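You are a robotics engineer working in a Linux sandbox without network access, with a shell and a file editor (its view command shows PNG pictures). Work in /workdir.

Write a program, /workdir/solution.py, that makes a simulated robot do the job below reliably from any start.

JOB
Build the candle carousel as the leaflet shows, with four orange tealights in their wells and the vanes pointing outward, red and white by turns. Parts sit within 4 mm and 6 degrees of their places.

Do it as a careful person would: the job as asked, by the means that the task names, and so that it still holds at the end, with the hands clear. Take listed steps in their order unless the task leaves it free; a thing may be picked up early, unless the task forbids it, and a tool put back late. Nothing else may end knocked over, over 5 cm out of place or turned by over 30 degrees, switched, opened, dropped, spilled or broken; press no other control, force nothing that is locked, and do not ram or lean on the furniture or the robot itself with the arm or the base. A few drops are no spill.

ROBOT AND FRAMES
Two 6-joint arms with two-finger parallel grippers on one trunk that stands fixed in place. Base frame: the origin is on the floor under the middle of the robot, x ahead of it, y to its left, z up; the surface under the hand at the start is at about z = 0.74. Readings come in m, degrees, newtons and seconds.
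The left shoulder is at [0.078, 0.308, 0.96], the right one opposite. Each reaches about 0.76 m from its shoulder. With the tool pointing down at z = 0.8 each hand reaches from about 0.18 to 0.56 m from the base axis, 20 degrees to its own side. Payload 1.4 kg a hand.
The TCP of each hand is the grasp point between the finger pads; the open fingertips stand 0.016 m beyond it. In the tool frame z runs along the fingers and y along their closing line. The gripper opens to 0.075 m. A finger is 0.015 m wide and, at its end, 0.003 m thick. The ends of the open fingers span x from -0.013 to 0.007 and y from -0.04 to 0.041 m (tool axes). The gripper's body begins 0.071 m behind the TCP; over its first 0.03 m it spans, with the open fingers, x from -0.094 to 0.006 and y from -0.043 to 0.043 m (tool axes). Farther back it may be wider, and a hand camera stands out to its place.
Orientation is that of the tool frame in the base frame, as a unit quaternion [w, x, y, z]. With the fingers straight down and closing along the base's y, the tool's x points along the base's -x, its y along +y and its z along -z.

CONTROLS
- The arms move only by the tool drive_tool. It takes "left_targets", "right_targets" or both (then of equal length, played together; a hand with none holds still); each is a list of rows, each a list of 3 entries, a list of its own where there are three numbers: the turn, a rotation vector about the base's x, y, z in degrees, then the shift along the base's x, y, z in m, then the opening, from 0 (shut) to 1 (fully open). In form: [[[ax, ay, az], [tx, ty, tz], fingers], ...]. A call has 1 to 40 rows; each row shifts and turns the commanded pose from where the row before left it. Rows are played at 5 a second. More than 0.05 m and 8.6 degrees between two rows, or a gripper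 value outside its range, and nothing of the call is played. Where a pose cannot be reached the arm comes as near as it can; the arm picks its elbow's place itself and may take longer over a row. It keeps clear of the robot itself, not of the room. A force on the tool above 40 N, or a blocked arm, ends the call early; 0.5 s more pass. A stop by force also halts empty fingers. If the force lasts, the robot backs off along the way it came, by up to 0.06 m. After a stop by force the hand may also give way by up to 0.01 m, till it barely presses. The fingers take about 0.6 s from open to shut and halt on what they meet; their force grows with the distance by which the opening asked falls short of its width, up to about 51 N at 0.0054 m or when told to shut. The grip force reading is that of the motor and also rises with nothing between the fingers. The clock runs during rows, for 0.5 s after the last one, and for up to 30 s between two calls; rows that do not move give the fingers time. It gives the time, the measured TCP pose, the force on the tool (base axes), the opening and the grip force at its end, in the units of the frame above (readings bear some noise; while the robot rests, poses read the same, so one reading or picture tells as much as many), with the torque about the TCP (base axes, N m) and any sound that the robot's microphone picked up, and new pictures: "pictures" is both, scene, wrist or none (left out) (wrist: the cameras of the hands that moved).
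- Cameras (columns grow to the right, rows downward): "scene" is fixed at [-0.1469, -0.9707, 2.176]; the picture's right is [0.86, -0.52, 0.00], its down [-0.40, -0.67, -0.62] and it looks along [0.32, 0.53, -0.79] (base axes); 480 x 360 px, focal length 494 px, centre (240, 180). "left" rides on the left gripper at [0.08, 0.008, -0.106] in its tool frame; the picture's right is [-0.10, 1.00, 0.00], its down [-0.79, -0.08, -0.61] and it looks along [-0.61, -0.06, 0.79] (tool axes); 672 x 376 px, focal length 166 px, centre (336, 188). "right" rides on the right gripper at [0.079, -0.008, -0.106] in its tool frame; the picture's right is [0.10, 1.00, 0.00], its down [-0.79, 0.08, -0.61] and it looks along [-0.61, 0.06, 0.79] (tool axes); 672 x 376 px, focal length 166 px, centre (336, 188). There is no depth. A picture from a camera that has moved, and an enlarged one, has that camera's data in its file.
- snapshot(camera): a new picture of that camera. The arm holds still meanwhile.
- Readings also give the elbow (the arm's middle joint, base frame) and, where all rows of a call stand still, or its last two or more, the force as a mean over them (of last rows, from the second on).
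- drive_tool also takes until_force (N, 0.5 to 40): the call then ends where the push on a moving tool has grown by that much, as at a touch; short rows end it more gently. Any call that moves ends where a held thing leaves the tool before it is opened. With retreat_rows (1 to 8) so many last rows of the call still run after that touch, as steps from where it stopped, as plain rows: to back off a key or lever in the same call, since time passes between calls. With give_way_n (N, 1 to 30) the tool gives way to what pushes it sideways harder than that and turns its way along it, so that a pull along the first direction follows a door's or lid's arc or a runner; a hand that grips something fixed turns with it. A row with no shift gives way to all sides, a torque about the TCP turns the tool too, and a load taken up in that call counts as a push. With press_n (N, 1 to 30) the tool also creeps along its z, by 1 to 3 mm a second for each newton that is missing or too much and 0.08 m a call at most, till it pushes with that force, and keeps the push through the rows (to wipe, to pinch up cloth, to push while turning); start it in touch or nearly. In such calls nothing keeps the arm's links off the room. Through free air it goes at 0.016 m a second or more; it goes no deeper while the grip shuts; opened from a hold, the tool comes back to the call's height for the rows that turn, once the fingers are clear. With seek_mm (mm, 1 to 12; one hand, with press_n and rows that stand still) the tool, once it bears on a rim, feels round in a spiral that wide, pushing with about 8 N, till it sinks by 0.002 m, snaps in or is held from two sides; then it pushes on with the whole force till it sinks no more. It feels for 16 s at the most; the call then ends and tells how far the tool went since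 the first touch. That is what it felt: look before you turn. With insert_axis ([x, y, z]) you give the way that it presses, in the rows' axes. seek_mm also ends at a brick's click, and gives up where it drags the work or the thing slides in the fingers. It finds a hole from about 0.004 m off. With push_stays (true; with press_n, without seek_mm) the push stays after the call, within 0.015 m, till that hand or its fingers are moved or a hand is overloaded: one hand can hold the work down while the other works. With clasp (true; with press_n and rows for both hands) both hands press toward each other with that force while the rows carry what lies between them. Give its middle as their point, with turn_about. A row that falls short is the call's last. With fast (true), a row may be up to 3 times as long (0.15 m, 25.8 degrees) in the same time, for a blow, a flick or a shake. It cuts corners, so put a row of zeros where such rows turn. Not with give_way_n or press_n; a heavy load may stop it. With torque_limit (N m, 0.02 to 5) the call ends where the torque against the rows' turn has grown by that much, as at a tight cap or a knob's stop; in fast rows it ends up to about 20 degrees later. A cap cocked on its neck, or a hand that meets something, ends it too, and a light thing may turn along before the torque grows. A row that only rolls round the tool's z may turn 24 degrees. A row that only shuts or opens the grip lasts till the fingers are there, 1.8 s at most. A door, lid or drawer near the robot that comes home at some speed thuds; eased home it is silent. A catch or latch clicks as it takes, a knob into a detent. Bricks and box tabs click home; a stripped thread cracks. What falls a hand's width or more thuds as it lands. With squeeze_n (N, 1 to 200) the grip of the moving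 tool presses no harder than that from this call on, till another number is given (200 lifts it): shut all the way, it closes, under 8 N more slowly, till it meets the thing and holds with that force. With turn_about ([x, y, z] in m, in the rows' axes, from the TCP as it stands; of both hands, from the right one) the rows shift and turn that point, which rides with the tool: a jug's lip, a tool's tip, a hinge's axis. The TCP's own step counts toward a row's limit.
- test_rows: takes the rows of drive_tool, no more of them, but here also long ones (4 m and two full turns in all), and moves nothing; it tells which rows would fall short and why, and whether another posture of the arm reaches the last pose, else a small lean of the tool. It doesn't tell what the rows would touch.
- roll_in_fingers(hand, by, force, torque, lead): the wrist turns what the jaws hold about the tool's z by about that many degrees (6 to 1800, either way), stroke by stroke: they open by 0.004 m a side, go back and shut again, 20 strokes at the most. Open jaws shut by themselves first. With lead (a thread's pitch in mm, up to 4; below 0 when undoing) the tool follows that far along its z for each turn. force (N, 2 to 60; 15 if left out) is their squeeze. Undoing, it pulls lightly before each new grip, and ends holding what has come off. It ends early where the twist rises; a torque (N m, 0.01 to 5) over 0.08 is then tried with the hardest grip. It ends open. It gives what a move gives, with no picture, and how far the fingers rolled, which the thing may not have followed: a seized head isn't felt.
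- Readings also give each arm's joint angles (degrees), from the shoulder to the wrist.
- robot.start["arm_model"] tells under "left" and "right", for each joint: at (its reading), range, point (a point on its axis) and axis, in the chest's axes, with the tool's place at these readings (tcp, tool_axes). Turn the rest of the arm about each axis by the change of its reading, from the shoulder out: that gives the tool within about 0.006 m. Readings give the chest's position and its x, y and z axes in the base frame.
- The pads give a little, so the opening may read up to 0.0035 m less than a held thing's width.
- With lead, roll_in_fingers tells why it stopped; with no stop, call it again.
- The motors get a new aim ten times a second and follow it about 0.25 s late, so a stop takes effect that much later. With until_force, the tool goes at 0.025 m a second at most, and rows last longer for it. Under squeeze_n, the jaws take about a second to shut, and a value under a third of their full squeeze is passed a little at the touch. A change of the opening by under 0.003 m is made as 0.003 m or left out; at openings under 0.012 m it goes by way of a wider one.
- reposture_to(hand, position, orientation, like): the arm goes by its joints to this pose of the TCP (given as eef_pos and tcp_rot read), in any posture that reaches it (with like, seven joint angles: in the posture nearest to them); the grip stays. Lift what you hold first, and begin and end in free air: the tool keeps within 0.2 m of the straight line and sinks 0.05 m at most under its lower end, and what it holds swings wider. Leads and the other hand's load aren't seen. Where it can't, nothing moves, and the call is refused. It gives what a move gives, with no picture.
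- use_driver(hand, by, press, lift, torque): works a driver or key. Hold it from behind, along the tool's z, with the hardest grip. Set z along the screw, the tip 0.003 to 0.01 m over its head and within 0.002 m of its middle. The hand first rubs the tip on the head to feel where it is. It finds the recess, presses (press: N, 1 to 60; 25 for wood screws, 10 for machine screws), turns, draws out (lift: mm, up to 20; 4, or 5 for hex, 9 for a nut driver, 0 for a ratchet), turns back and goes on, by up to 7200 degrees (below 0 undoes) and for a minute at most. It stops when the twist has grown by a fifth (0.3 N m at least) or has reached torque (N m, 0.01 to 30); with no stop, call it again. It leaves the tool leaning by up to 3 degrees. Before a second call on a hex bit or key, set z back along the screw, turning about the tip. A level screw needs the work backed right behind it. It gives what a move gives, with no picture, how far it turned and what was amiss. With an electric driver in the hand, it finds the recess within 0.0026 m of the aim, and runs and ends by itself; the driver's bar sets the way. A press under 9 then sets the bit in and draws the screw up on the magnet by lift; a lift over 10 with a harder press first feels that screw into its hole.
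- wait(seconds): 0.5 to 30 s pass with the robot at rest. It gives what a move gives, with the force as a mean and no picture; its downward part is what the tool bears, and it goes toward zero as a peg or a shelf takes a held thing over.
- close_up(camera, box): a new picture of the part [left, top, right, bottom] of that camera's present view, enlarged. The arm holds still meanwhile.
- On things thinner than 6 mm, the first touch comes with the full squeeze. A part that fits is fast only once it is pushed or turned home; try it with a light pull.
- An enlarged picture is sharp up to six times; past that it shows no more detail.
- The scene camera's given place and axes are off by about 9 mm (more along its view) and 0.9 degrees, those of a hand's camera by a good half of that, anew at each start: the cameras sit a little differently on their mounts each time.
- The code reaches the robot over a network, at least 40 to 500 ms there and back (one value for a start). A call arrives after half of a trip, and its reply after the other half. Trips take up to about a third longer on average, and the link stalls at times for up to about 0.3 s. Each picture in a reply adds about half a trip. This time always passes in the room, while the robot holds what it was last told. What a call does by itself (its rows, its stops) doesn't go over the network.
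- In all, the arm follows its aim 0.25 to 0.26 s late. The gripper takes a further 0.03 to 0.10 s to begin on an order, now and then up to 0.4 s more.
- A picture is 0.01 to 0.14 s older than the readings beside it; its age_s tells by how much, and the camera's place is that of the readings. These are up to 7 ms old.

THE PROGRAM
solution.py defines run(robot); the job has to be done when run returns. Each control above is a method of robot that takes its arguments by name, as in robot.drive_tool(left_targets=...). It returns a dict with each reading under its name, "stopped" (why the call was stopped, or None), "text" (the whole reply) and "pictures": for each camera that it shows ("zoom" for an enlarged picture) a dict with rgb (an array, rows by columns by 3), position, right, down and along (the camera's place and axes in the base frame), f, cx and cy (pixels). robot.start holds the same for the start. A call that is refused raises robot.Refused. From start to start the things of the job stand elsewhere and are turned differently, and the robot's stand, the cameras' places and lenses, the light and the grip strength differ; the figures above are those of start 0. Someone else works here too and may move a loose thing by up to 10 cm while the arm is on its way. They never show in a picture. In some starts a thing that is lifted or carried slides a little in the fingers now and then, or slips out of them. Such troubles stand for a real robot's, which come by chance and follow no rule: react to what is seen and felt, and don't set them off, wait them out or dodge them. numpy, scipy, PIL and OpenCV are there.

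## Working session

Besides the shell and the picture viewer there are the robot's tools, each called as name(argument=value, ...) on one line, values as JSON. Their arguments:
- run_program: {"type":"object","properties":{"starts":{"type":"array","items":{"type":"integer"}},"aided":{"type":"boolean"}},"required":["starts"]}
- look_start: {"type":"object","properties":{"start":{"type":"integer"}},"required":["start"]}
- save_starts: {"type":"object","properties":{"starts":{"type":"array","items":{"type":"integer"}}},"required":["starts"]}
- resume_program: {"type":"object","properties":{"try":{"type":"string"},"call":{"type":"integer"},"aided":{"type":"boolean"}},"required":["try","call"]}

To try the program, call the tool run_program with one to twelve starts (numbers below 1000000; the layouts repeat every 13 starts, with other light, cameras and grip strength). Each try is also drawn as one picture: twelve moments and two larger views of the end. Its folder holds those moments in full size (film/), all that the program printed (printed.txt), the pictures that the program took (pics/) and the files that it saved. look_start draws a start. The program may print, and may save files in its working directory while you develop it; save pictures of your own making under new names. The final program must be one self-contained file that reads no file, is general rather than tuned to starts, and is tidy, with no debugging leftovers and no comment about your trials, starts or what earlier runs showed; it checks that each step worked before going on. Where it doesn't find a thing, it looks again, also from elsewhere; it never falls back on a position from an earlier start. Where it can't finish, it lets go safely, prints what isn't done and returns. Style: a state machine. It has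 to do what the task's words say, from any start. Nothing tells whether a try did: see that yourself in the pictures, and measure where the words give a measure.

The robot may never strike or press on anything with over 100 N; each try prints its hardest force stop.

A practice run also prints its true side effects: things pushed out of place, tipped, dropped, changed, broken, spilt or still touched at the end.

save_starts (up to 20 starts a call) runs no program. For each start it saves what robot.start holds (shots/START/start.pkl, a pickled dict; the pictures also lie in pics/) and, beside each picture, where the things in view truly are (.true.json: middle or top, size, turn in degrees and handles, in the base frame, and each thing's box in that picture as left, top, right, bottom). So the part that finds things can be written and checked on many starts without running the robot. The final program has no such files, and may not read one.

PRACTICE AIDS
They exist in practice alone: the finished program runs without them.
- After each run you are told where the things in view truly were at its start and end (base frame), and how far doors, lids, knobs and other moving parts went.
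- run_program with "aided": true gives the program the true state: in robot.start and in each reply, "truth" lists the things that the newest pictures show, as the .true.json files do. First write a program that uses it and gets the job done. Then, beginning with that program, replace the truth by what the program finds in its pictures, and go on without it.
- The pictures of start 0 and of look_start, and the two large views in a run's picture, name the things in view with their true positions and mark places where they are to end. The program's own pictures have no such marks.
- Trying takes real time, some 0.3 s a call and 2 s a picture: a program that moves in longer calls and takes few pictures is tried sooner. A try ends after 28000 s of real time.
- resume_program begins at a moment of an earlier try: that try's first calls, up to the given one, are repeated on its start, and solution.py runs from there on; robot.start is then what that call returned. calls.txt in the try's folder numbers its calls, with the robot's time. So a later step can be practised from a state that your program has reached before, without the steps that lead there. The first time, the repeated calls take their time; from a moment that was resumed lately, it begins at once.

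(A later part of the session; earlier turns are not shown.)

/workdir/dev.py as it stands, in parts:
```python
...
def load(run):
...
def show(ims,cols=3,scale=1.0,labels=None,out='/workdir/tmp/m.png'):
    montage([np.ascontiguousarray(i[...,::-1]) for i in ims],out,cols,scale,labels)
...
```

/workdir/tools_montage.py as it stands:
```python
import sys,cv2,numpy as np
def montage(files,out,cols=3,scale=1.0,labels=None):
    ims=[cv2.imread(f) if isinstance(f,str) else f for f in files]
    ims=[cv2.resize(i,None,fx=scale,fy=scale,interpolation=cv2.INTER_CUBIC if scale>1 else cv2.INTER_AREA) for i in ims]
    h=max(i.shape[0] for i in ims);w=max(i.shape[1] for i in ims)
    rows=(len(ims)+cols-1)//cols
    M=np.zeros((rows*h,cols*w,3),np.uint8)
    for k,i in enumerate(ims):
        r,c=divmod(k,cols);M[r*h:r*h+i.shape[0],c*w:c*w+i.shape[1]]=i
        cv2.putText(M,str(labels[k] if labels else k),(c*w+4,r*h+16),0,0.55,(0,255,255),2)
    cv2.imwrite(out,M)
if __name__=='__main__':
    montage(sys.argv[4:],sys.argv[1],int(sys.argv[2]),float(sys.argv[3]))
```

run_program(starts=[0,1,3,4,5,7,8,9,10,11,12,2])

```text
start 0: the program ran to its end; ended at 19 s after 20 calls; force stops 0; side effects: none; picture: runs/012_start0/film.png
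truly, at the start (base frame, m): carousel base middle [0.471, -0.081, 0.753], turned -163.0 degrees; spindle middle [0.581, 0.295, 0.826], turned -88.0 degrees; wooden tree middle [0.393, 0.147, 0.787], turned 177.0 degrees; vane hub middle [0.504, 0.146, 0.764], turned 6.0 degrees; finial middle [0.583, 0.225, 0.786], turned -88.0 degrees; orange tealight middle [0.347, 0.252, 0.753], turned 85.0 degrees; orange tealight middle [0.413, 0.207, 0.756], turned 8.0 degrees; orange tealight middle [0.472, 0.322, 0.756], turned -46.0 degrees; orange tealight middle [0.535, 0.232, 0.756], turned -134.0 degrees; red vane middle [0.364, -0.262, 0.756], turned 18.0 degrees; white vane middle [0.467, -0.268, 0.765], turned -92.0 degrees; red vane middle [0.464, -0.38, 0.765], turned -92.0 degrees; white vane middle [0.309, -0.376, 0.751], turned 139.0 degrees; red vane middle [0.556, -0.3, 0.752], turned 175.0 degrees; white vane middle [0.544, -0.383, 0.765], turned -92.0 degrees; vane board middle [0.461, -0.326, 0.752], turned -92.0 degrees
truly, at the end (base frame, m): carousel base middle [0.471, -0.081, 0.753], turned -163.0 degrees; spindle middle [0.581, 0.295, 0.826], turned -88.0 degrees; wooden tree middle [0.393, 0.147, 0.787], turned 177.0 degrees; vane hub middle [0.504, 0.146, 0.764], turned 6.0 degrees; finial middle [0.583, 0.225, 0.786], turned -88.0 degrees; orange tealight middle [0.347, 0.252, 0.753], turned 85.0 degrees; orange tealight middle [0.413, 0.207, 0.756], turned 8.0 degrees; orange tealight middle [0.472, 0.322, 0.756], turned -46.0 degrees; orange tealight middle [0.535, 0.232, 0.756], turned -134.0 degrees; red vane middle [0.364, -0.262, 0.756], turned 18.0 degrees; white vane middle [0.467, -0.268, 0.765], turned -92.0 degrees; red vane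 middle [0.464, -0.38, 0.765], turned -92.0 degrees; white vane middle [0.309, -0.376, 0.751], turned 139.0 degrees; red vane middle [0.556, -0.3, 0.752], turned 175.0 degrees; white vane middle [0.544, -0.383, 0.765], turned -92.0 degrees; vane board middle [0.461, -0.326, 0.752], turned -92.0 degrees

start 1: the program ran to its end; ended at 20 s after 20 calls; force stops 0; side effects: none; picture: runs/012_start1/film.png
truly, at the start (base frame, m): carousel base middle [0.466, -0.062, 0.753], turned -63.0 degrees; spindle middle [0.555, 0.294, 0.826], turned -89.0 degrees; wooden tree middle [0.344, 0.145, 0.787], turned 173.0 degrees; vane hub middle [0.463, 0.114, 0.764], turned 57.0 degrees; finial middle [0.554, 0.225, 0.786], turned -89.0 degrees; orange tealight middle [0.313, 0.308, 0.752], turned 77.0 degrees; orange tealight middle [0.421, 0.266, 0.756], turned -72.0 degrees; orange tealight middle [0.486, 0.297, 0.756], turned 112.0 degrees; orange tealight middle [0.495, 0.202, 0.756], turned 75.0 degrees; red vane middle [0.312, -0.291, 0.751], turned 170.0 degrees; white vane middle [0.458, -0.282, 0.765], turned -89.0 degrees; red vane middle [0.46, -0.394, 0.765], turned -89.0 degrees; white vane middle [0.365, -0.436, 0.752], turned -117.0 degrees; red vane middle [0.542, -0.293, 0.756], turned 32.0 degrees; white vane middle [0.548, -0.402, 0.756], turned -37.0 degrees; spindle board middle [0.461, 0.215, 0.755], turned -89.0 degrees
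truly, at the end (base frame, m): carousel base middle [0.466, -0.062, 0.753], turned -63.0 degrees; spindle middle [0.555, 0.294, 0.826], turned -89.0 degrees; wooden tree middle [0.344, 0.145, 0.787], turned 173.0 degrees; vane hub middle [0.463, 0.114, 0.764], turned 57.0 degrees; finial middle [0.554, 0.225, 0.786], turned -89.0 degrees; orange tealight middle [0.313, 0.308, 0.752], turned 77.0 degrees; orange tealight middle [0.421, 0.266, 0.756], turned -72.0 degrees; orange tealight middle [0.486, 0.297, 0.756], turned 112.0 degrees; orange tealight middle [0.495, 0.202, 0.756], turned 75.0 degrees; red vane middle [0.312, -0.291, 0.751], turned 170.0 degrees; white vane middle [0.458, -0.282, 0.765], turned -89.0 degrees; red vane middle [0.46, -0.394, 0.765], turned -89.0 degrees; white vane middle [0.365, -0.436, 0.752], turned -117.0 degrees; red vane middle [0.542, -0.293, 0.756], turned 32.0 degrees; white vane middle [0.548, -0.402, 0.756], turned -37.0 degrees; vane board middle [0.455, -0.34, 0.752], turned -89.0 degrees

start 3: the program ran to its end; ended at 19 s after 20 calls; force stops 0; side effects: none; picture: runs/012_start3/film.png
truly, at the start (base frame, m): carousel base middle [0.541, 0.082, 0.753], turned -92.0 degrees; spindle middle [0.607, 0.465, 0.826], turned -94.0 degrees; wooden tree middle [0.51, 0.297, 0.787], turned 170.0 degrees; vane hub middle [0.391, 0.317, 0.764], turned 51.0 degrees; finial middle [0.601, 0.396, 0.786], turned -94.0 degrees; orange tealight middle [0.437, 0.522, 0.753], turned -52.0 degrees; orange tealight middle [0.366, 0.454, 0.753], turned -93.0 degrees; orange tealight middle [0.498, 0.469, 0.756], turned -12.0 degrees; orange tealight middle [0.549, 0.405, 0.756], turned 50.0 degrees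; red vane middle [0.378, -0.052, 0.756], turned -22.0 degrees; white vane middle [0.506, -0.086, 0.756], turned -8.0 degrees; red vane middle [0.509, -0.194, 0.765], turned -89.0 degrees; white vane middle [0.429, -0.195, 0.765], turned -89.0 degrees; red vane middle [0.587, -0.081, 0.765], turned -89.0 degrees; white vane middle [0.589, -0.193, 0.765], turned -89.0 degrees; spindle board middle [0.507, 0.394, 0.755], turned -94.0 degrees
truly, at the end (base frame, m): carousel base middle [0.541, 0.082, 0.753], turned -92.0 degrees; spindle middle [0.607, 0.465, 0.826], turned -94.0 degrees; wooden tree middle [0.51, 0.297, 0.787], turned 170.0 degrees; vane hub middle [0.391, 0.317, 0.764], turned 51.0 degrees; finial middle [0.601, 0.396, 0.786], turned -94.0 degrees; orange tealight middle [0.437, 0.522, 0.753], turned -52.0 degrees; orange tealight middle [0.366, 0.454, 0.753], turned -93.0 degrees; orange tealight middle [0.498, 0.469, 0.756], turned -12.0 degrees; orange tealight middle [0.549, 0.405, 0.756], turned 50.0 degrees; red vane middle [0.378, -0.052, 0.756], turned -22.0 degrees; white vane middle [0.506, -0.086, 0.756], turned -8.0 degrees; red vane middle [0.509, -0.194, 0.765], turned -89.0 degrees; white vane middle [0.429, -0.195, 0.765], turned -89.0 degrees; red vane middle [0.587, -0.081, 0.765], turned -89.0 degrees; white vane middle [0.589, -0.193, 0.765], turned -89.0 degrees; spindle board middle [0.507, 0.394, 0.755], turned -94.0 degrees

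start 4: the program ran to its end; ended at 21 s after 20 calls; force stops 0; side effects: none; picture: runs/012_start4/film.png
truly, at the start (base frame, m): carousel base middle [0.475, 0.121, 0.753], turned 96.0 degrees; spindle middle [0.555, 0.483, 0.826], turned -90.0 degrees; wooden tree middle [0.335, 0.206, 0.758], turned -11.0 degrees; vane hub middle [0.606, 0.328, 0.761], turned -158.0 degrees; finial middle [0.554, 0.413, 0.786], turned -90.0 degrees; orange tealight middle [0.37, 0.508, 0.756], turned 99.0 degrees; orange tealight middle [0.321, 0.426, 0.754], turned -23.0 degrees; orange tealight middle [0.487, 0.482, 0.756], turned -13.0 degrees; orange tealight middle [0.41, 0.401, 0.756], turned -120.0 degrees; red vane middle [0.365, 0.002, 0.753], turned -8.0 degrees; white vane middle [0.464, -0.087, 0.765], turned -90.0 degrees; red vane middle [0.464, -0.199, 0.765], turned -90.0 degrees; white vane middle [0.38, -0.237, 0.752], turned -85.0 degrees; red vane middle [0.612, -0.084, 0.749], turned -109.0 degrees; white vane middle [0.544, -0.199, 0.765], turned -90.0 degrees; spindle board middle [0.46, 0.405, 0.755], turned -90.0 degrees
truly, at the end (base frame, m): carousel base middle [0.475, 0.121, 0.753], turned 96.0 degrees; spindle middle [0.555, 0.483, 0.826], turned -90.0 degrees; wooden tree middle [0.335, 0.206, 0.758], turned -11.0 degrees; vane hub middle [0.606, 0.328, 0.761], turned -158.0 degrees; finial middle [0.554, 0.413, 0.786], turned -90.0 degrees; orange tealight middle [0.37, 0.508, 0.756], turned 99.0 degrees; orange tealight middle [0.321, 0.426, 0.754], turned -23.0 degrees; orange tealight middle [0.487, 0.482, 0.756], turned -13.0 degrees; orange tealight middle [0.41, 0.401, 0.756], turned -120.0 degrees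; red vane middle [0.365, 0.002, 0.753], turned -8.0 degrees; white vane middle [0.464, -0.087, 0.765], turned -90.0 degrees; red vane middle [0.464, -0.199, 0.765], turned -90.0 degrees; white vane middle [0.38, -0.237, 0.752], turned -85.0 degrees; red vane middle [0.612, -0.084, 0.749], turned -109.0 degrees; white vane middle [0.544, -0.199, 0.765], turned -90.0 degrees; spindle board middle [0.46, 0.405, 0.755], turned -90.0 degrees

start 5: the program ran to its end; ended at 17 s after 20 calls; force stops 0; side effects: none; picture: runs/012_start5/film.png
truly, at the start (base frame, m): carousel base middle [0.479, 0.01, 0.753], turned -95.0 degrees; spindle middle [0.57, 0.41, 0.826], turned -81.0 degrees; wooden tree middle [0.601, 0.19, 0.778], turned 134.0 degrees; vane hub middle [0.498, 0.203, 0.763], turned 48.0 degrees; finial middle [0.579, 0.341, 0.786], turned -81.0 degrees; orange tealight middle [0.381, 0.403, 0.756], turned -117.0 degrees; orange tealight middle [0.346, 0.31, 0.753], turned -29.0 degrees; orange tealight middle [0.453, 0.377, 0.756], turned -45.0 degrees; orange tealight middle [0.471, 0.305, 0.756], turned 94.0 degrees; red vane middle [0.319, -0.152, 0.756], turned 174.0 degrees; white vane middle [0.464, -0.187, 0.765], turned -90.0 degrees; red vane middle [0.464, -0.299, 0.765], turned -90.0 degrees; white vane middle [0.323, -0.312, 0.752], turned -147.0 degrees; red vane middle [0.544, -0.187, 0.765], turned -90.0 degrees; white vane middle [0.544, -0.299, 0.765], turned -90.0 degrees; spindle board middle [0.488, 0.318, 0.755], turned -81.0 degrees
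truly, at the end (base frame, m): carousel base middle [0.479, 0.01, 0.753], turned -95.0 degrees; spindle middle [0.57, 0.41, 0.826], turned -81.0 degrees; wooden tree middle [0.601, 0.19, 0.778], turned 134.0 degrees; vane hub middle [0.498, 0.203, 0.763], turned 48.0 degrees; finial middle [0.579, 0.341, 0.786], turned -81.0 degrees; orange tealight middle [0.381, 0.403, 0.756], turned -117.0 degrees; orange tealight middle [0.346, 0.31, 0.753], turned -29.0 degrees; orange tealight middle [0.453, 0.377, 0.756], turned -45.0 degrees; orange tealight middle [0.471, 0.305, 0.756], turned 94.0 degrees; red vane middle [0.319, -0.152, 0.756], turned 174.0 degrees; white vane middle [0.464, -0.187, 0.765], turned -90.0 degrees; red vane middle [0.464, -0.299, 0.765], turned -90.0 degrees; white vane middle [0.323, -0.312, 0.752], turned -147.0 degrees; red vane middle [0.544, -0.187, 0.765], turned -90.0 degrees; white vane middle [0.544, -0.299, 0.765], turned -90.0 degrees; vane board middle [0.46, -0.245, 0.752], turned -90.0 degrees

start 7: the program ran to its end; ended at 19 s after 20 calls; force stops 0; side effects: none; picture: runs/012_start7/film.png
truly, at the start (base frame, m): carousel base middle [0.539, 0.006, 0.753], turned -89.0 degrees; spindle middle [0.617, 0.376, 0.826], turned -94.0 degrees; wooden tree middle [0.597, 0.23, 0.787], turned -94.0 degrees; vane hub middle [0.398, 0.179, 0.76], turned 21.0 degrees; finial middle [0.611, 0.307, 0.786], turned -94.0 degrees; orange tealight middle [0.383, 0.383, 0.754], turned 97.0 degrees; orange tealight middle [0.41, 0.31, 0.756], turned -166.0 degrees; orange tealight middle [0.469, 0.375, 0.756], turned -179.0 degrees; orange tealight middle [0.562, 0.311, 0.756], turned 80.0 degrees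; red vane middle [0.356, -0.194, 0.747], turned -121.0 degrees; white vane middle [0.514, -0.187, 0.765], turned -90.0 degrees; red vane middle [0.514, -0.299, 0.765], turned -90.0 degrees; white vane middle [0.434, -0.299, 0.765], turned -90.0 degrees; red vane middle [0.641, -0.141, 0.752], turned 69.0 degrees; white vane middle [0.594, -0.299, 0.765], turned -90.0 degrees; vane board middle [0.51, -0.245, 0.752], turned -90.0 degrees
truly, at the end (base frame, m): carousel base middle [0.539, 0.006, 0.753], turned -89.0 degrees; spindle middle [0.617, 0.376, 0.826], turned -94.0 degrees; wooden tree middle [0.597, 0.23, 0.787], turned -94.0 degrees; vane hub middle [0.398, 0.179, 0.76], turned 21.0 degrees; finial middle [0.611, 0.307, 0.786], turned -94.0 degrees; orange tealight middle [0.383, 0.383, 0.754], turned 97.0 degrees; orange tealight middle [0.41, 0.31, 0.756], turned -166.0 degrees; orange tealight middle [0.469, 0.375, 0.756], turned -179.0 degrees; orange tealight middle [0.562, 0.311, 0.756], turned 80.0 degrees; red vane middle [0.356, -0.194, 0.747], turned -121.0 degrees; white vane middle [0.514, -0.187, 0.765], turned -90.0 degrees; red vane middle [0.514, -0.299, 0.765], turned -90.0 degrees; white vane middle [0.434, -0.299, 0.765], turned -90.0 degrees; red vane middle [0.641, -0.141, 0.752], turned 69.0 degrees; white vane middle [0.594, -0.299, 0.765], turned -90.0 degrees; spindle board middle [0.517, 0.305, 0.755], turned -94.0 degrees

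start 8: the program ran to its end; ended at 15 s after 20 calls; force stops 0; side effects: none; picture: runs/012_start8/film.png
truly, at the start (base frame, m): carousel base middle [0.454, 0.103, 0.753], turned -68.0 degrees; spindle middle [0.555, 0.432, 0.826], turned -90.0 degrees; wooden tree middle [0.641, 0.27, 0.773], turned -177.0 degrees; vane hub middle [0.456, 0.289, 0.764], turned -90.0 degrees; finial middle [0.554, 0.363, 0.786], turned -90.0 degrees; orange tealight middle [0.322, 0.447, 0.754], turned -44.0 degrees; orange tealight middle [0.378, 0.298, 0.756], turned 74.0 degrees; orange tealight middle [0.447, 0.437, 0.756], turned -136.0 degrees; orange tealight middle [0.485, 0.358, 0.756], turned 24.0 degrees; red vane middle [0.341, -0.098, 0.752], turned -77.0 degrees; white vane middle [0.457, -0.122, 0.765], turned -87.0 degrees; red vane middle [0.462, -0.234, 0.765], turned -87.0 degrees; white vane middle [0.382, -0.238, 0.765], turned -87.0 degrees; red vane middle [0.625, -0.119, 0.749], turned -83.0 degrees; white vane middle [0.542, -0.23, 0.765], turned -87.0 degrees; vane board middle [0.456, -0.18, 0.752], turned -87.0 degrees
truly, at the end (base frame, m): carousel base middle [0.454, 0.103, 0.753], turned -68.0 degrees; spindle middle [0.555, 0.432, 0.826], turned -90.0 degrees; wooden tree middle [0.641, 0.27, 0.773], turned -177.0 degrees; vane hub middle [0.456, 0.289, 0.764], turned -90.0 degrees; finial middle [0.554, 0.363, 0.786], turned -90.0 degrees; orange tealight middle [0.322, 0.447, 0.754], turned -44.0 degrees; orange tealight middle [0.378, 0.298, 0.756], turned 74.0 degrees; orange tealight middle [0.447, 0.437, 0.756], turned -136.0 degrees; orange tealight middle [0.485, 0.358, 0.756], turned 24.0 degrees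; red vane middle [0.341, -0.098, 0.752], turned -77.0 degrees; white vane middle [0.457, -0.122, 0.765], turned -87.0 degrees; red vane middle [0.462, -0.234, 0.765], turned -87.0 degrees; white vane middle [0.382, -0.238, 0.765], turned -87.0 degrees; red vane middle [0.625, -0.119, 0.749], turned -83.0 degrees; white vane middle [0.542, -0.23, 0.765], turned -87.0 degrees; spindle board middle [0.46, 0.355, 0.755], turned -90.0 degrees

start 9: the program ran to its end; ended at 16 s after 20 calls; force stops 0; side effects: none; picture: runs/012_start9/film.png
truly, at the start (base frame, m): carousel base middle [0.394, -0.037, 0.753], turned 89.0 degrees; spindle middle [0.568, 0.34, 0.826], turned -101.0 degrees; wooden tree middle [0.562, 0.136, 0.778], turned 49.0 degrees; vane hub middle [0.469, 0.142, 0.76], turned -3.0 degrees; finial middle [0.553, 0.272, 0.786], turned -101.0 degrees; orange tealight middle [0.4, 0.374, 0.756], turned -1.0 degrees; orange tealight middle [0.34, 0.294, 0.756], turned -107.0 degrees; orange tealight middle [0.475, 0.379, 0.756], turned 77.0 degrees; orange tealight middle [0.461, 0.29, 0.756], turned 119.0 degrees; red vane middle [0.355, -0.183, 0.753], turned 134.0 degrees; white vane middle [0.468, -0.221, 0.765], turned -95.0 degrees; red vane middle [0.457, -0.333, 0.765], turned -95.0 degrees; white vane middle [0.313, -0.324, 0.752], turned 108.0 degrees; red vane middle [0.571, -0.163, 0.752], turned 118.0 degrees; white vane middle [0.537, -0.34, 0.765], turned -95.0 degrees; vane board middle [0.458, -0.278, 0.752], turned -95.0 degrees
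truly, at the end (base frame, m): carousel base middle [0.394, -0.037, 0.753], turned 89.0 degrees; spindle middle [0.568, 0.34, 0.826], turned -101.0 degrees; wooden tree middle [0.562, 0.136, 0.778], turned 49.0 degrees; vane hub middle [0.469, 0.142, 0.76], turned -3.0 degrees; finial middle [0.553, 0.272, 0.786], turned -101.0 degrees; orange tealight middle [0.4, 0.374, 0.756], turned -1.0 degrees; orange tealight middle [0.34, 0.294, 0.756], turned -107.0 degrees; orange tealight middle [0.475, 0.379, 0.756], turned 77.0 degrees; orange tealight middle [0.461, 0.29, 0.756], turned 119.0 degrees; red vane middle [0.355, -0.183, 0.753], turned 134.0 degrees; white vane middle [0.468, -0.221, 0.765], turned -95.0 degrees; red vane middle [0.457, -0.333, 0.765], turned -95.0 degrees; white vane middle [0.313, -0.324, 0.752], turned 108.0 degrees; red vane middle [0.571, -0.163, 0.752], turned 118.0 degrees; white vane middle [0.537, -0.34, 0.765], turned -95.0 degrees; vane board middle [0.458, -0.278, 0.752], turned -95.0 degrees

start 10: the program ran to its end; ended at 24 s after 20 calls; force stops 0; side effects: none; picture: runs/012_start10/film.png
truly, at the start (base frame, m): carousel base middle [0.433, 0.073, 0.753], turned 34.0 degrees; spindle middle [0.537, 0.411, 0.826], turned -88.0 degrees; wooden tree middle [0.232, 0.202, 0.758], turned 55.0 degrees; vane hub middle [0.399, 0.254, 0.764], turned 15.0 degrees; finial middle [0.538, 0.342, 0.786], turned -88.0 degrees; orange tealight middle [0.299, 0.369, 0.753], turned -5.0 degrees; orange tealight middle [0.364, 0.348, 0.756], turned 139.0 degrees; orange tealight middle [0.431, 0.419, 0.756], turned 114.0 degrees; orange tealight middle [0.475, 0.349, 0.756], turned -163.0 degrees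; red vane middle [0.254, -0.128, 0.746], turned -148.0 degrees; white vane middle [0.411, -0.168, 0.765], turned -92.0 degrees; red vane middle [0.407, -0.28, 0.765], turned -92.0 degrees; white vane middle [0.294, -0.33, 0.75], turned -15.0 degrees; red vane middle [0.545, -0.119, 0.747], turned 102.0 degrees; white vane middle [0.487, -0.283, 0.765], turned -92.0 degrees; vane board middle [0.405, -0.226, 0.752], turned -92.0 degrees
truly, at the end (base frame, m): carousel base middle [0.433, 0.073, 0.753], turned 34.0 degrees; spindle middle [0.537, 0.411, 0.826], turned -88.0 degrees; wooden tree middle [0.232, 0.202, 0.758], turned 55.0 degrees; vane hub middle [0.399, 0.254, 0.764], turned 15.0 degrees; finial middle [0.538, 0.342, 0.786], turned -88.0 degrees; orange tealight middle [0.299, 0.369, 0.753], turned -5.0 degrees; orange tealight middle [0.364, 0.348, 0.756], turned 139.0 degrees; orange tealight middle [0.431, 0.419, 0.756], turned 114.0 degrees; orange tealight middle [0.475, 0.349, 0.756], turned -163.0 degrees; red vane middle [0.254, -0.128, 0.746], turned -148.0 degrees; white vane middle [0.411, -0.168, 0.765], turned -92.0 degrees; red vane middle [0.407, -0.28, 0.765], turned -92.0 degrees; white vane middle [0.294, -0.33, 0.75], turned -15.0 degrees; red vane middle [0.545, -0.119, 0.747], turned 102.0 degrees; white vane middle [0.487, -0.283, 0.765], turned -92.0 degrees; spindle board middle [0.445, 0.331, 0.755], turned -88.0 degrees

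start 11: the program ran to its end; ended at 18 s after 20 calls; force stops 0; side effects: none; picture: runs/012_start11/film.png
truly, at the start (base frame, m): carousel base middle [0.511, 0.042, 0.753], turned -4.0 degrees; spindle middle [0.638, 0.372, 0.826], turned -87.0 degrees; wooden tree middle [0.644, 0.22, 0.787], turned -67.0 degrees; vane hub middle [0.531, 0.189, 0.764], turned -127.0 degrees; finial middle [0.641, 0.302, 0.786], turned -87.0 degrees; orange tealight middle [0.436, 0.378, 0.756], turned -26.0 degrees; orange tealight middle [0.443, 0.24, 0.756], turned -32.0 degrees; orange tealight middle [0.568, 0.393, 0.756], turned 149.0 degrees; orange tealight middle [0.547, 0.298, 0.756], turned 133.0 degrees; red vane middle [0.391, -0.117, 0.752], turned 77.0 degrees; white vane middle [0.514, -0.187, 0.765], turned -90.0 degrees; red vane middle [0.514, -0.299, 0.765], turned -90.0 degrees; white vane middle [0.413, -0.259, 0.762], turned -67.0 degrees; red vane middle [0.656, -0.173, 0.752], turned -32.0 degrees; white vane middle [0.594, -0.299, 0.765], turned -90.0 degrees; vane board middle [0.51, -0.245, 0.752], turned -90.0 degrees
truly, at the end (base frame, m): carousel base middle [0.511, 0.042, 0.753], turned -4.0 degrees; spindle middle [0.638, 0.372, 0.826], turned -87.0 degrees; wooden tree middle [0.644, 0.22, 0.787], turned -67.0 degrees; vane hub middle [0.531, 0.189, 0.764], turned -127.0 degrees; finial middle [0.641, 0.302, 0.786], turned -87.0 degrees; orange tealight middle [0.436, 0.378, 0.756], turned -26.0 degrees; orange tealight middle [0.443, 0.24, 0.756], turned -32.0 degrees; orange tealight middle [0.568, 0.393, 0.756], turned 149.0 degrees; orange tealight middle [0.547, 0.298, 0.756], turned 133.0 degrees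; red vane middle [0.391, -0.117, 0.752], turned 77.0 degrees; white vane middle [0.514, -0.187, 0.765], turned -90.0 degrees; red vane middle [0.514, -0.299, 0.765], turned -90.0 degrees; white vane middle [0.413, -0.259, 0.762], turned -67.0 degrees; red vane middle [0.656, -0.173, 0.752], turned -32.0 degrees; white vane middle [0.594, -0.299, 0.765], turned -90.0 degrees; vane board middle [0.51, -0.245, 0.752], turned -90.0 degrees

start 12: the program ran to its end; ended at 19 s after 20 calls; force stops 0; side effects: none; picture: runs/012_start12/film.png
truly, at the start (base frame, m): carousel base middle [0.472, -0.098, 0.753], turned 95.0 degrees; spindle middle [0.613, 0.285, 0.826], turned -87.0 degrees; vane hub middle [0.428, 0.102, 0.764], turned -121.0 degrees; finial middle [0.615, 0.215, 0.786], turned -87.0 degrees; orange tealight middle [0.44, 0.259, 0.756], turned -21.0 degrees; orange tealight middle [0.405, 0.188, 0.756], turned 73.0 degrees; orange tealight middle [0.564, 0.291, 0.756], turned -154.0 degrees; orange tealight middle [0.508, 0.204, 0.756], turned 5.0 degrees; red vane middle [0.404, -0.243, 0.756], turned -96.0 degrees; white vane middle [0.514, -0.287, 0.765], turned -90.0 degrees; red vane middle [0.514, -0.399, 0.765], turned -90.0 degrees; white vane middle [0.448, -0.43, 0.754], turned -108.0 degrees; red vane middle [0.64, -0.246, 0.752], turned 76.0 degrees; white vane middle [0.594, -0.399, 0.765], turned -90.0 degrees; vane board middle [0.51, -0.345, 0.752], turned -90.0 degrees; spindle board middle [0.521, 0.203, 0.755], turned -87.0 degrees
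truly, at the end (base frame, m): carousel base middle [0.472, -0.098, 0.753], turned 95.0 degrees; spindle middle [0.613, 0.285, 0.826], turned -87.0 degrees; wooden tree middle [0.643, 0.13, 0.787], turned -149.0 degrees; vane hub middle [0.428, 0.102, 0.764], turned -121.0 degrees; finial middle [0.615, 0.215, 0.786], turned -87.0 degrees; orange tealight middle [0.44, 0.259, 0.756], turned -21.0 degrees; orange tealight middle [0.405, 0.188, 0.756], turned 73.0 degrees; orange tealight middle [0.564, 0.291, 0.756], turned -154.0 degrees; orange tealight middle [0.508, 0.204, 0.756], turned 5.0 degrees; red vane middle [0.404, -0.243, 0.756], turned -96.0 degrees; white vane middle [0.514, -0.287, 0.765], turned -90.0 degrees; red vane middle [0.514, -0.399, 0.765], turned -90.0 degrees; white vane middle [0.448, -0.43, 0.754], turned -108.0 degrees; red vane middle [0.64, -0.246, 0.752], turned 76.0 degrees; white vane middle [0.594, -0.399, 0.765], turned -90.0 degrees; vane board middle [0.51, -0.345, 0.752], turned -90.0 degrees

start 2: the program ran to its end; ended at 20 s after 20 calls; force stops 0; side effects: none; picture: runs/012_start2/film.png
truly, at the start (base frame, m): carousel base middle [0.464, 0.003, 0.753], turned 104.0 degrees; spindle middle [0.554, 0.387, 0.826], turned -89.0 degrees; wooden tree middle [0.38, 0.208, 0.787], turned -10.0 degrees; vane hub middle [0.606, 0.223, 0.761], turned -103.0 degrees; finial middle [0.554, 0.317, 0.786], turned -89.0 degrees; orange tealight middle [0.341, 0.359, 0.756], turned 18.0 degrees; orange tealight middle [0.335, 0.285, 0.756], turned -49.0 degrees; orange tealight middle [0.478, 0.383, 0.756], turned 145.0 degrees; orange tealight middle [0.426, 0.322, 0.756], turned -86.0 degrees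; red vane middle [0.34, -0.179, 0.755], turned 135.0 degrees; white vane middle [0.446, -0.18, 0.765], turned -89.0 degrees; red vane middle [0.454, -0.328, 0.753], turned -114.0 degrees; white vane middle [0.356, -0.27, 0.76], turned -14.0 degrees; red vane middle [0.602, -0.169, 0.747], turned -98.0 degrees; white vane middle [0.528, -0.291, 0.765], turned -89.0 degrees; vane board middle [0.443, -0.238, 0.752], turned -89.0 degrees
truly, at the end (base frame, m): carousel base middle [0.464, 0.003, 0.753], turned 104.0 degrees; spindle middle [0.554, 0.387, 0.826], turned -89.0 degrees; wooden tree middle [0.38, 0.208, 0.787], turned -10.0 degrees; vane hub middle [0.606, 0.223, 0.761], turned -103.0 degrees; finial middle [0.554, 0.317, 0.786], turned -89.0 degrees; orange tealight middle [0.341, 0.359, 0.756], turned 18.0 degrees; orange tealight middle [0.335, 0.285, 0.756], turned -49.0 degrees; orange tealight middle [0.478, 0.383, 0.756], turned 145.0 degrees; orange tealight middle [0.426, 0.322, 0.756], turned -86.0 degrees; red vane middle [0.34, -0.179, 0.755], turned 135.0 degrees; white vane middle [0.446, -0.18, 0.765], turned -89.0 degrees; red vane middle [0.454, -0.328, 0.753], turned -114.0 degrees; white vane middle [0.356, -0.27, 0.76], turned -14.0 degrees; red vane middle [0.602, -0.169, 0.747], turned -98.0 degrees; white vane middle [0.528, -0.291, 0.765], turned -89.0 degrees; spindle board middle [0.46, 0.308, 0.755], turned -89.0 degrees
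```

```bash
cd /workdir && cat > tmp/d1.py <<'E'
from dev import *
ims=[];lab=[]
for s in (0,4,8,10):
  for n,name,k,r,t in load(f'runs/012_start{s}'):
    if t=='mid0' and name=='close_up' or (t=='wide1' and name=='snapshot' and k['camera']=='left'):
        p=list(r['pictures'].values())[0]; ims.append(p['rgb']); lab.append(f"{s} {n} {t}")
        if s==0: print(list(r.keys()),{a:b for a,b in p.items() if a!='rgb'})
show(ims,3,0.9,lab)
E
./py tmp/d1.py
```

```text
['stopped', 'text', '2.20 times; it has an f, cx and cy of its own', 'pictures'] {'position': array([0.2256, 0.2587, 1.1425]), 'right': array([0.0945, 0.9954, 0.0171]), 'down': array([ 0.5921, -0.0699,  0.8028]), 'along': array([ 0.8003, -0.0658, -0.596 ]), 'f': 365.7, 'cx': 336.0, 'cy': 392.2, 'age_s': 0.034}
['stopped', 'text', '2.20 times; it has an f, cx and cy of its own', 'pictures'] {'position': array([ 0.2248, -0.2572,  1.1435]), 'right': array([-0.0918,  0.9954, -0.0248]), 'down': array([0.6014, 0.0753, 0.7953]), 'along': array([ 0.7937,  0.0581, -0.6056]), 'f': 365.7, 'cx': 336.0, 'cy': 392.2, 'age_s': 0.028}
['stopped', 'text', 'taken', 'pictures'] {'position': array([0.3525, 0.3819, 1.1136]), 'right': array([0.8706, 0.4915, 0.0205]), 'down': array([ 0.3308, -0.6158,  0.7151]), 'along': array([ 0.364 , -0.6157, -0.6987]), 'f': 166.5, 'cx': 336.0, 'cy': 188.0, 'age_s': 0.045}
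```

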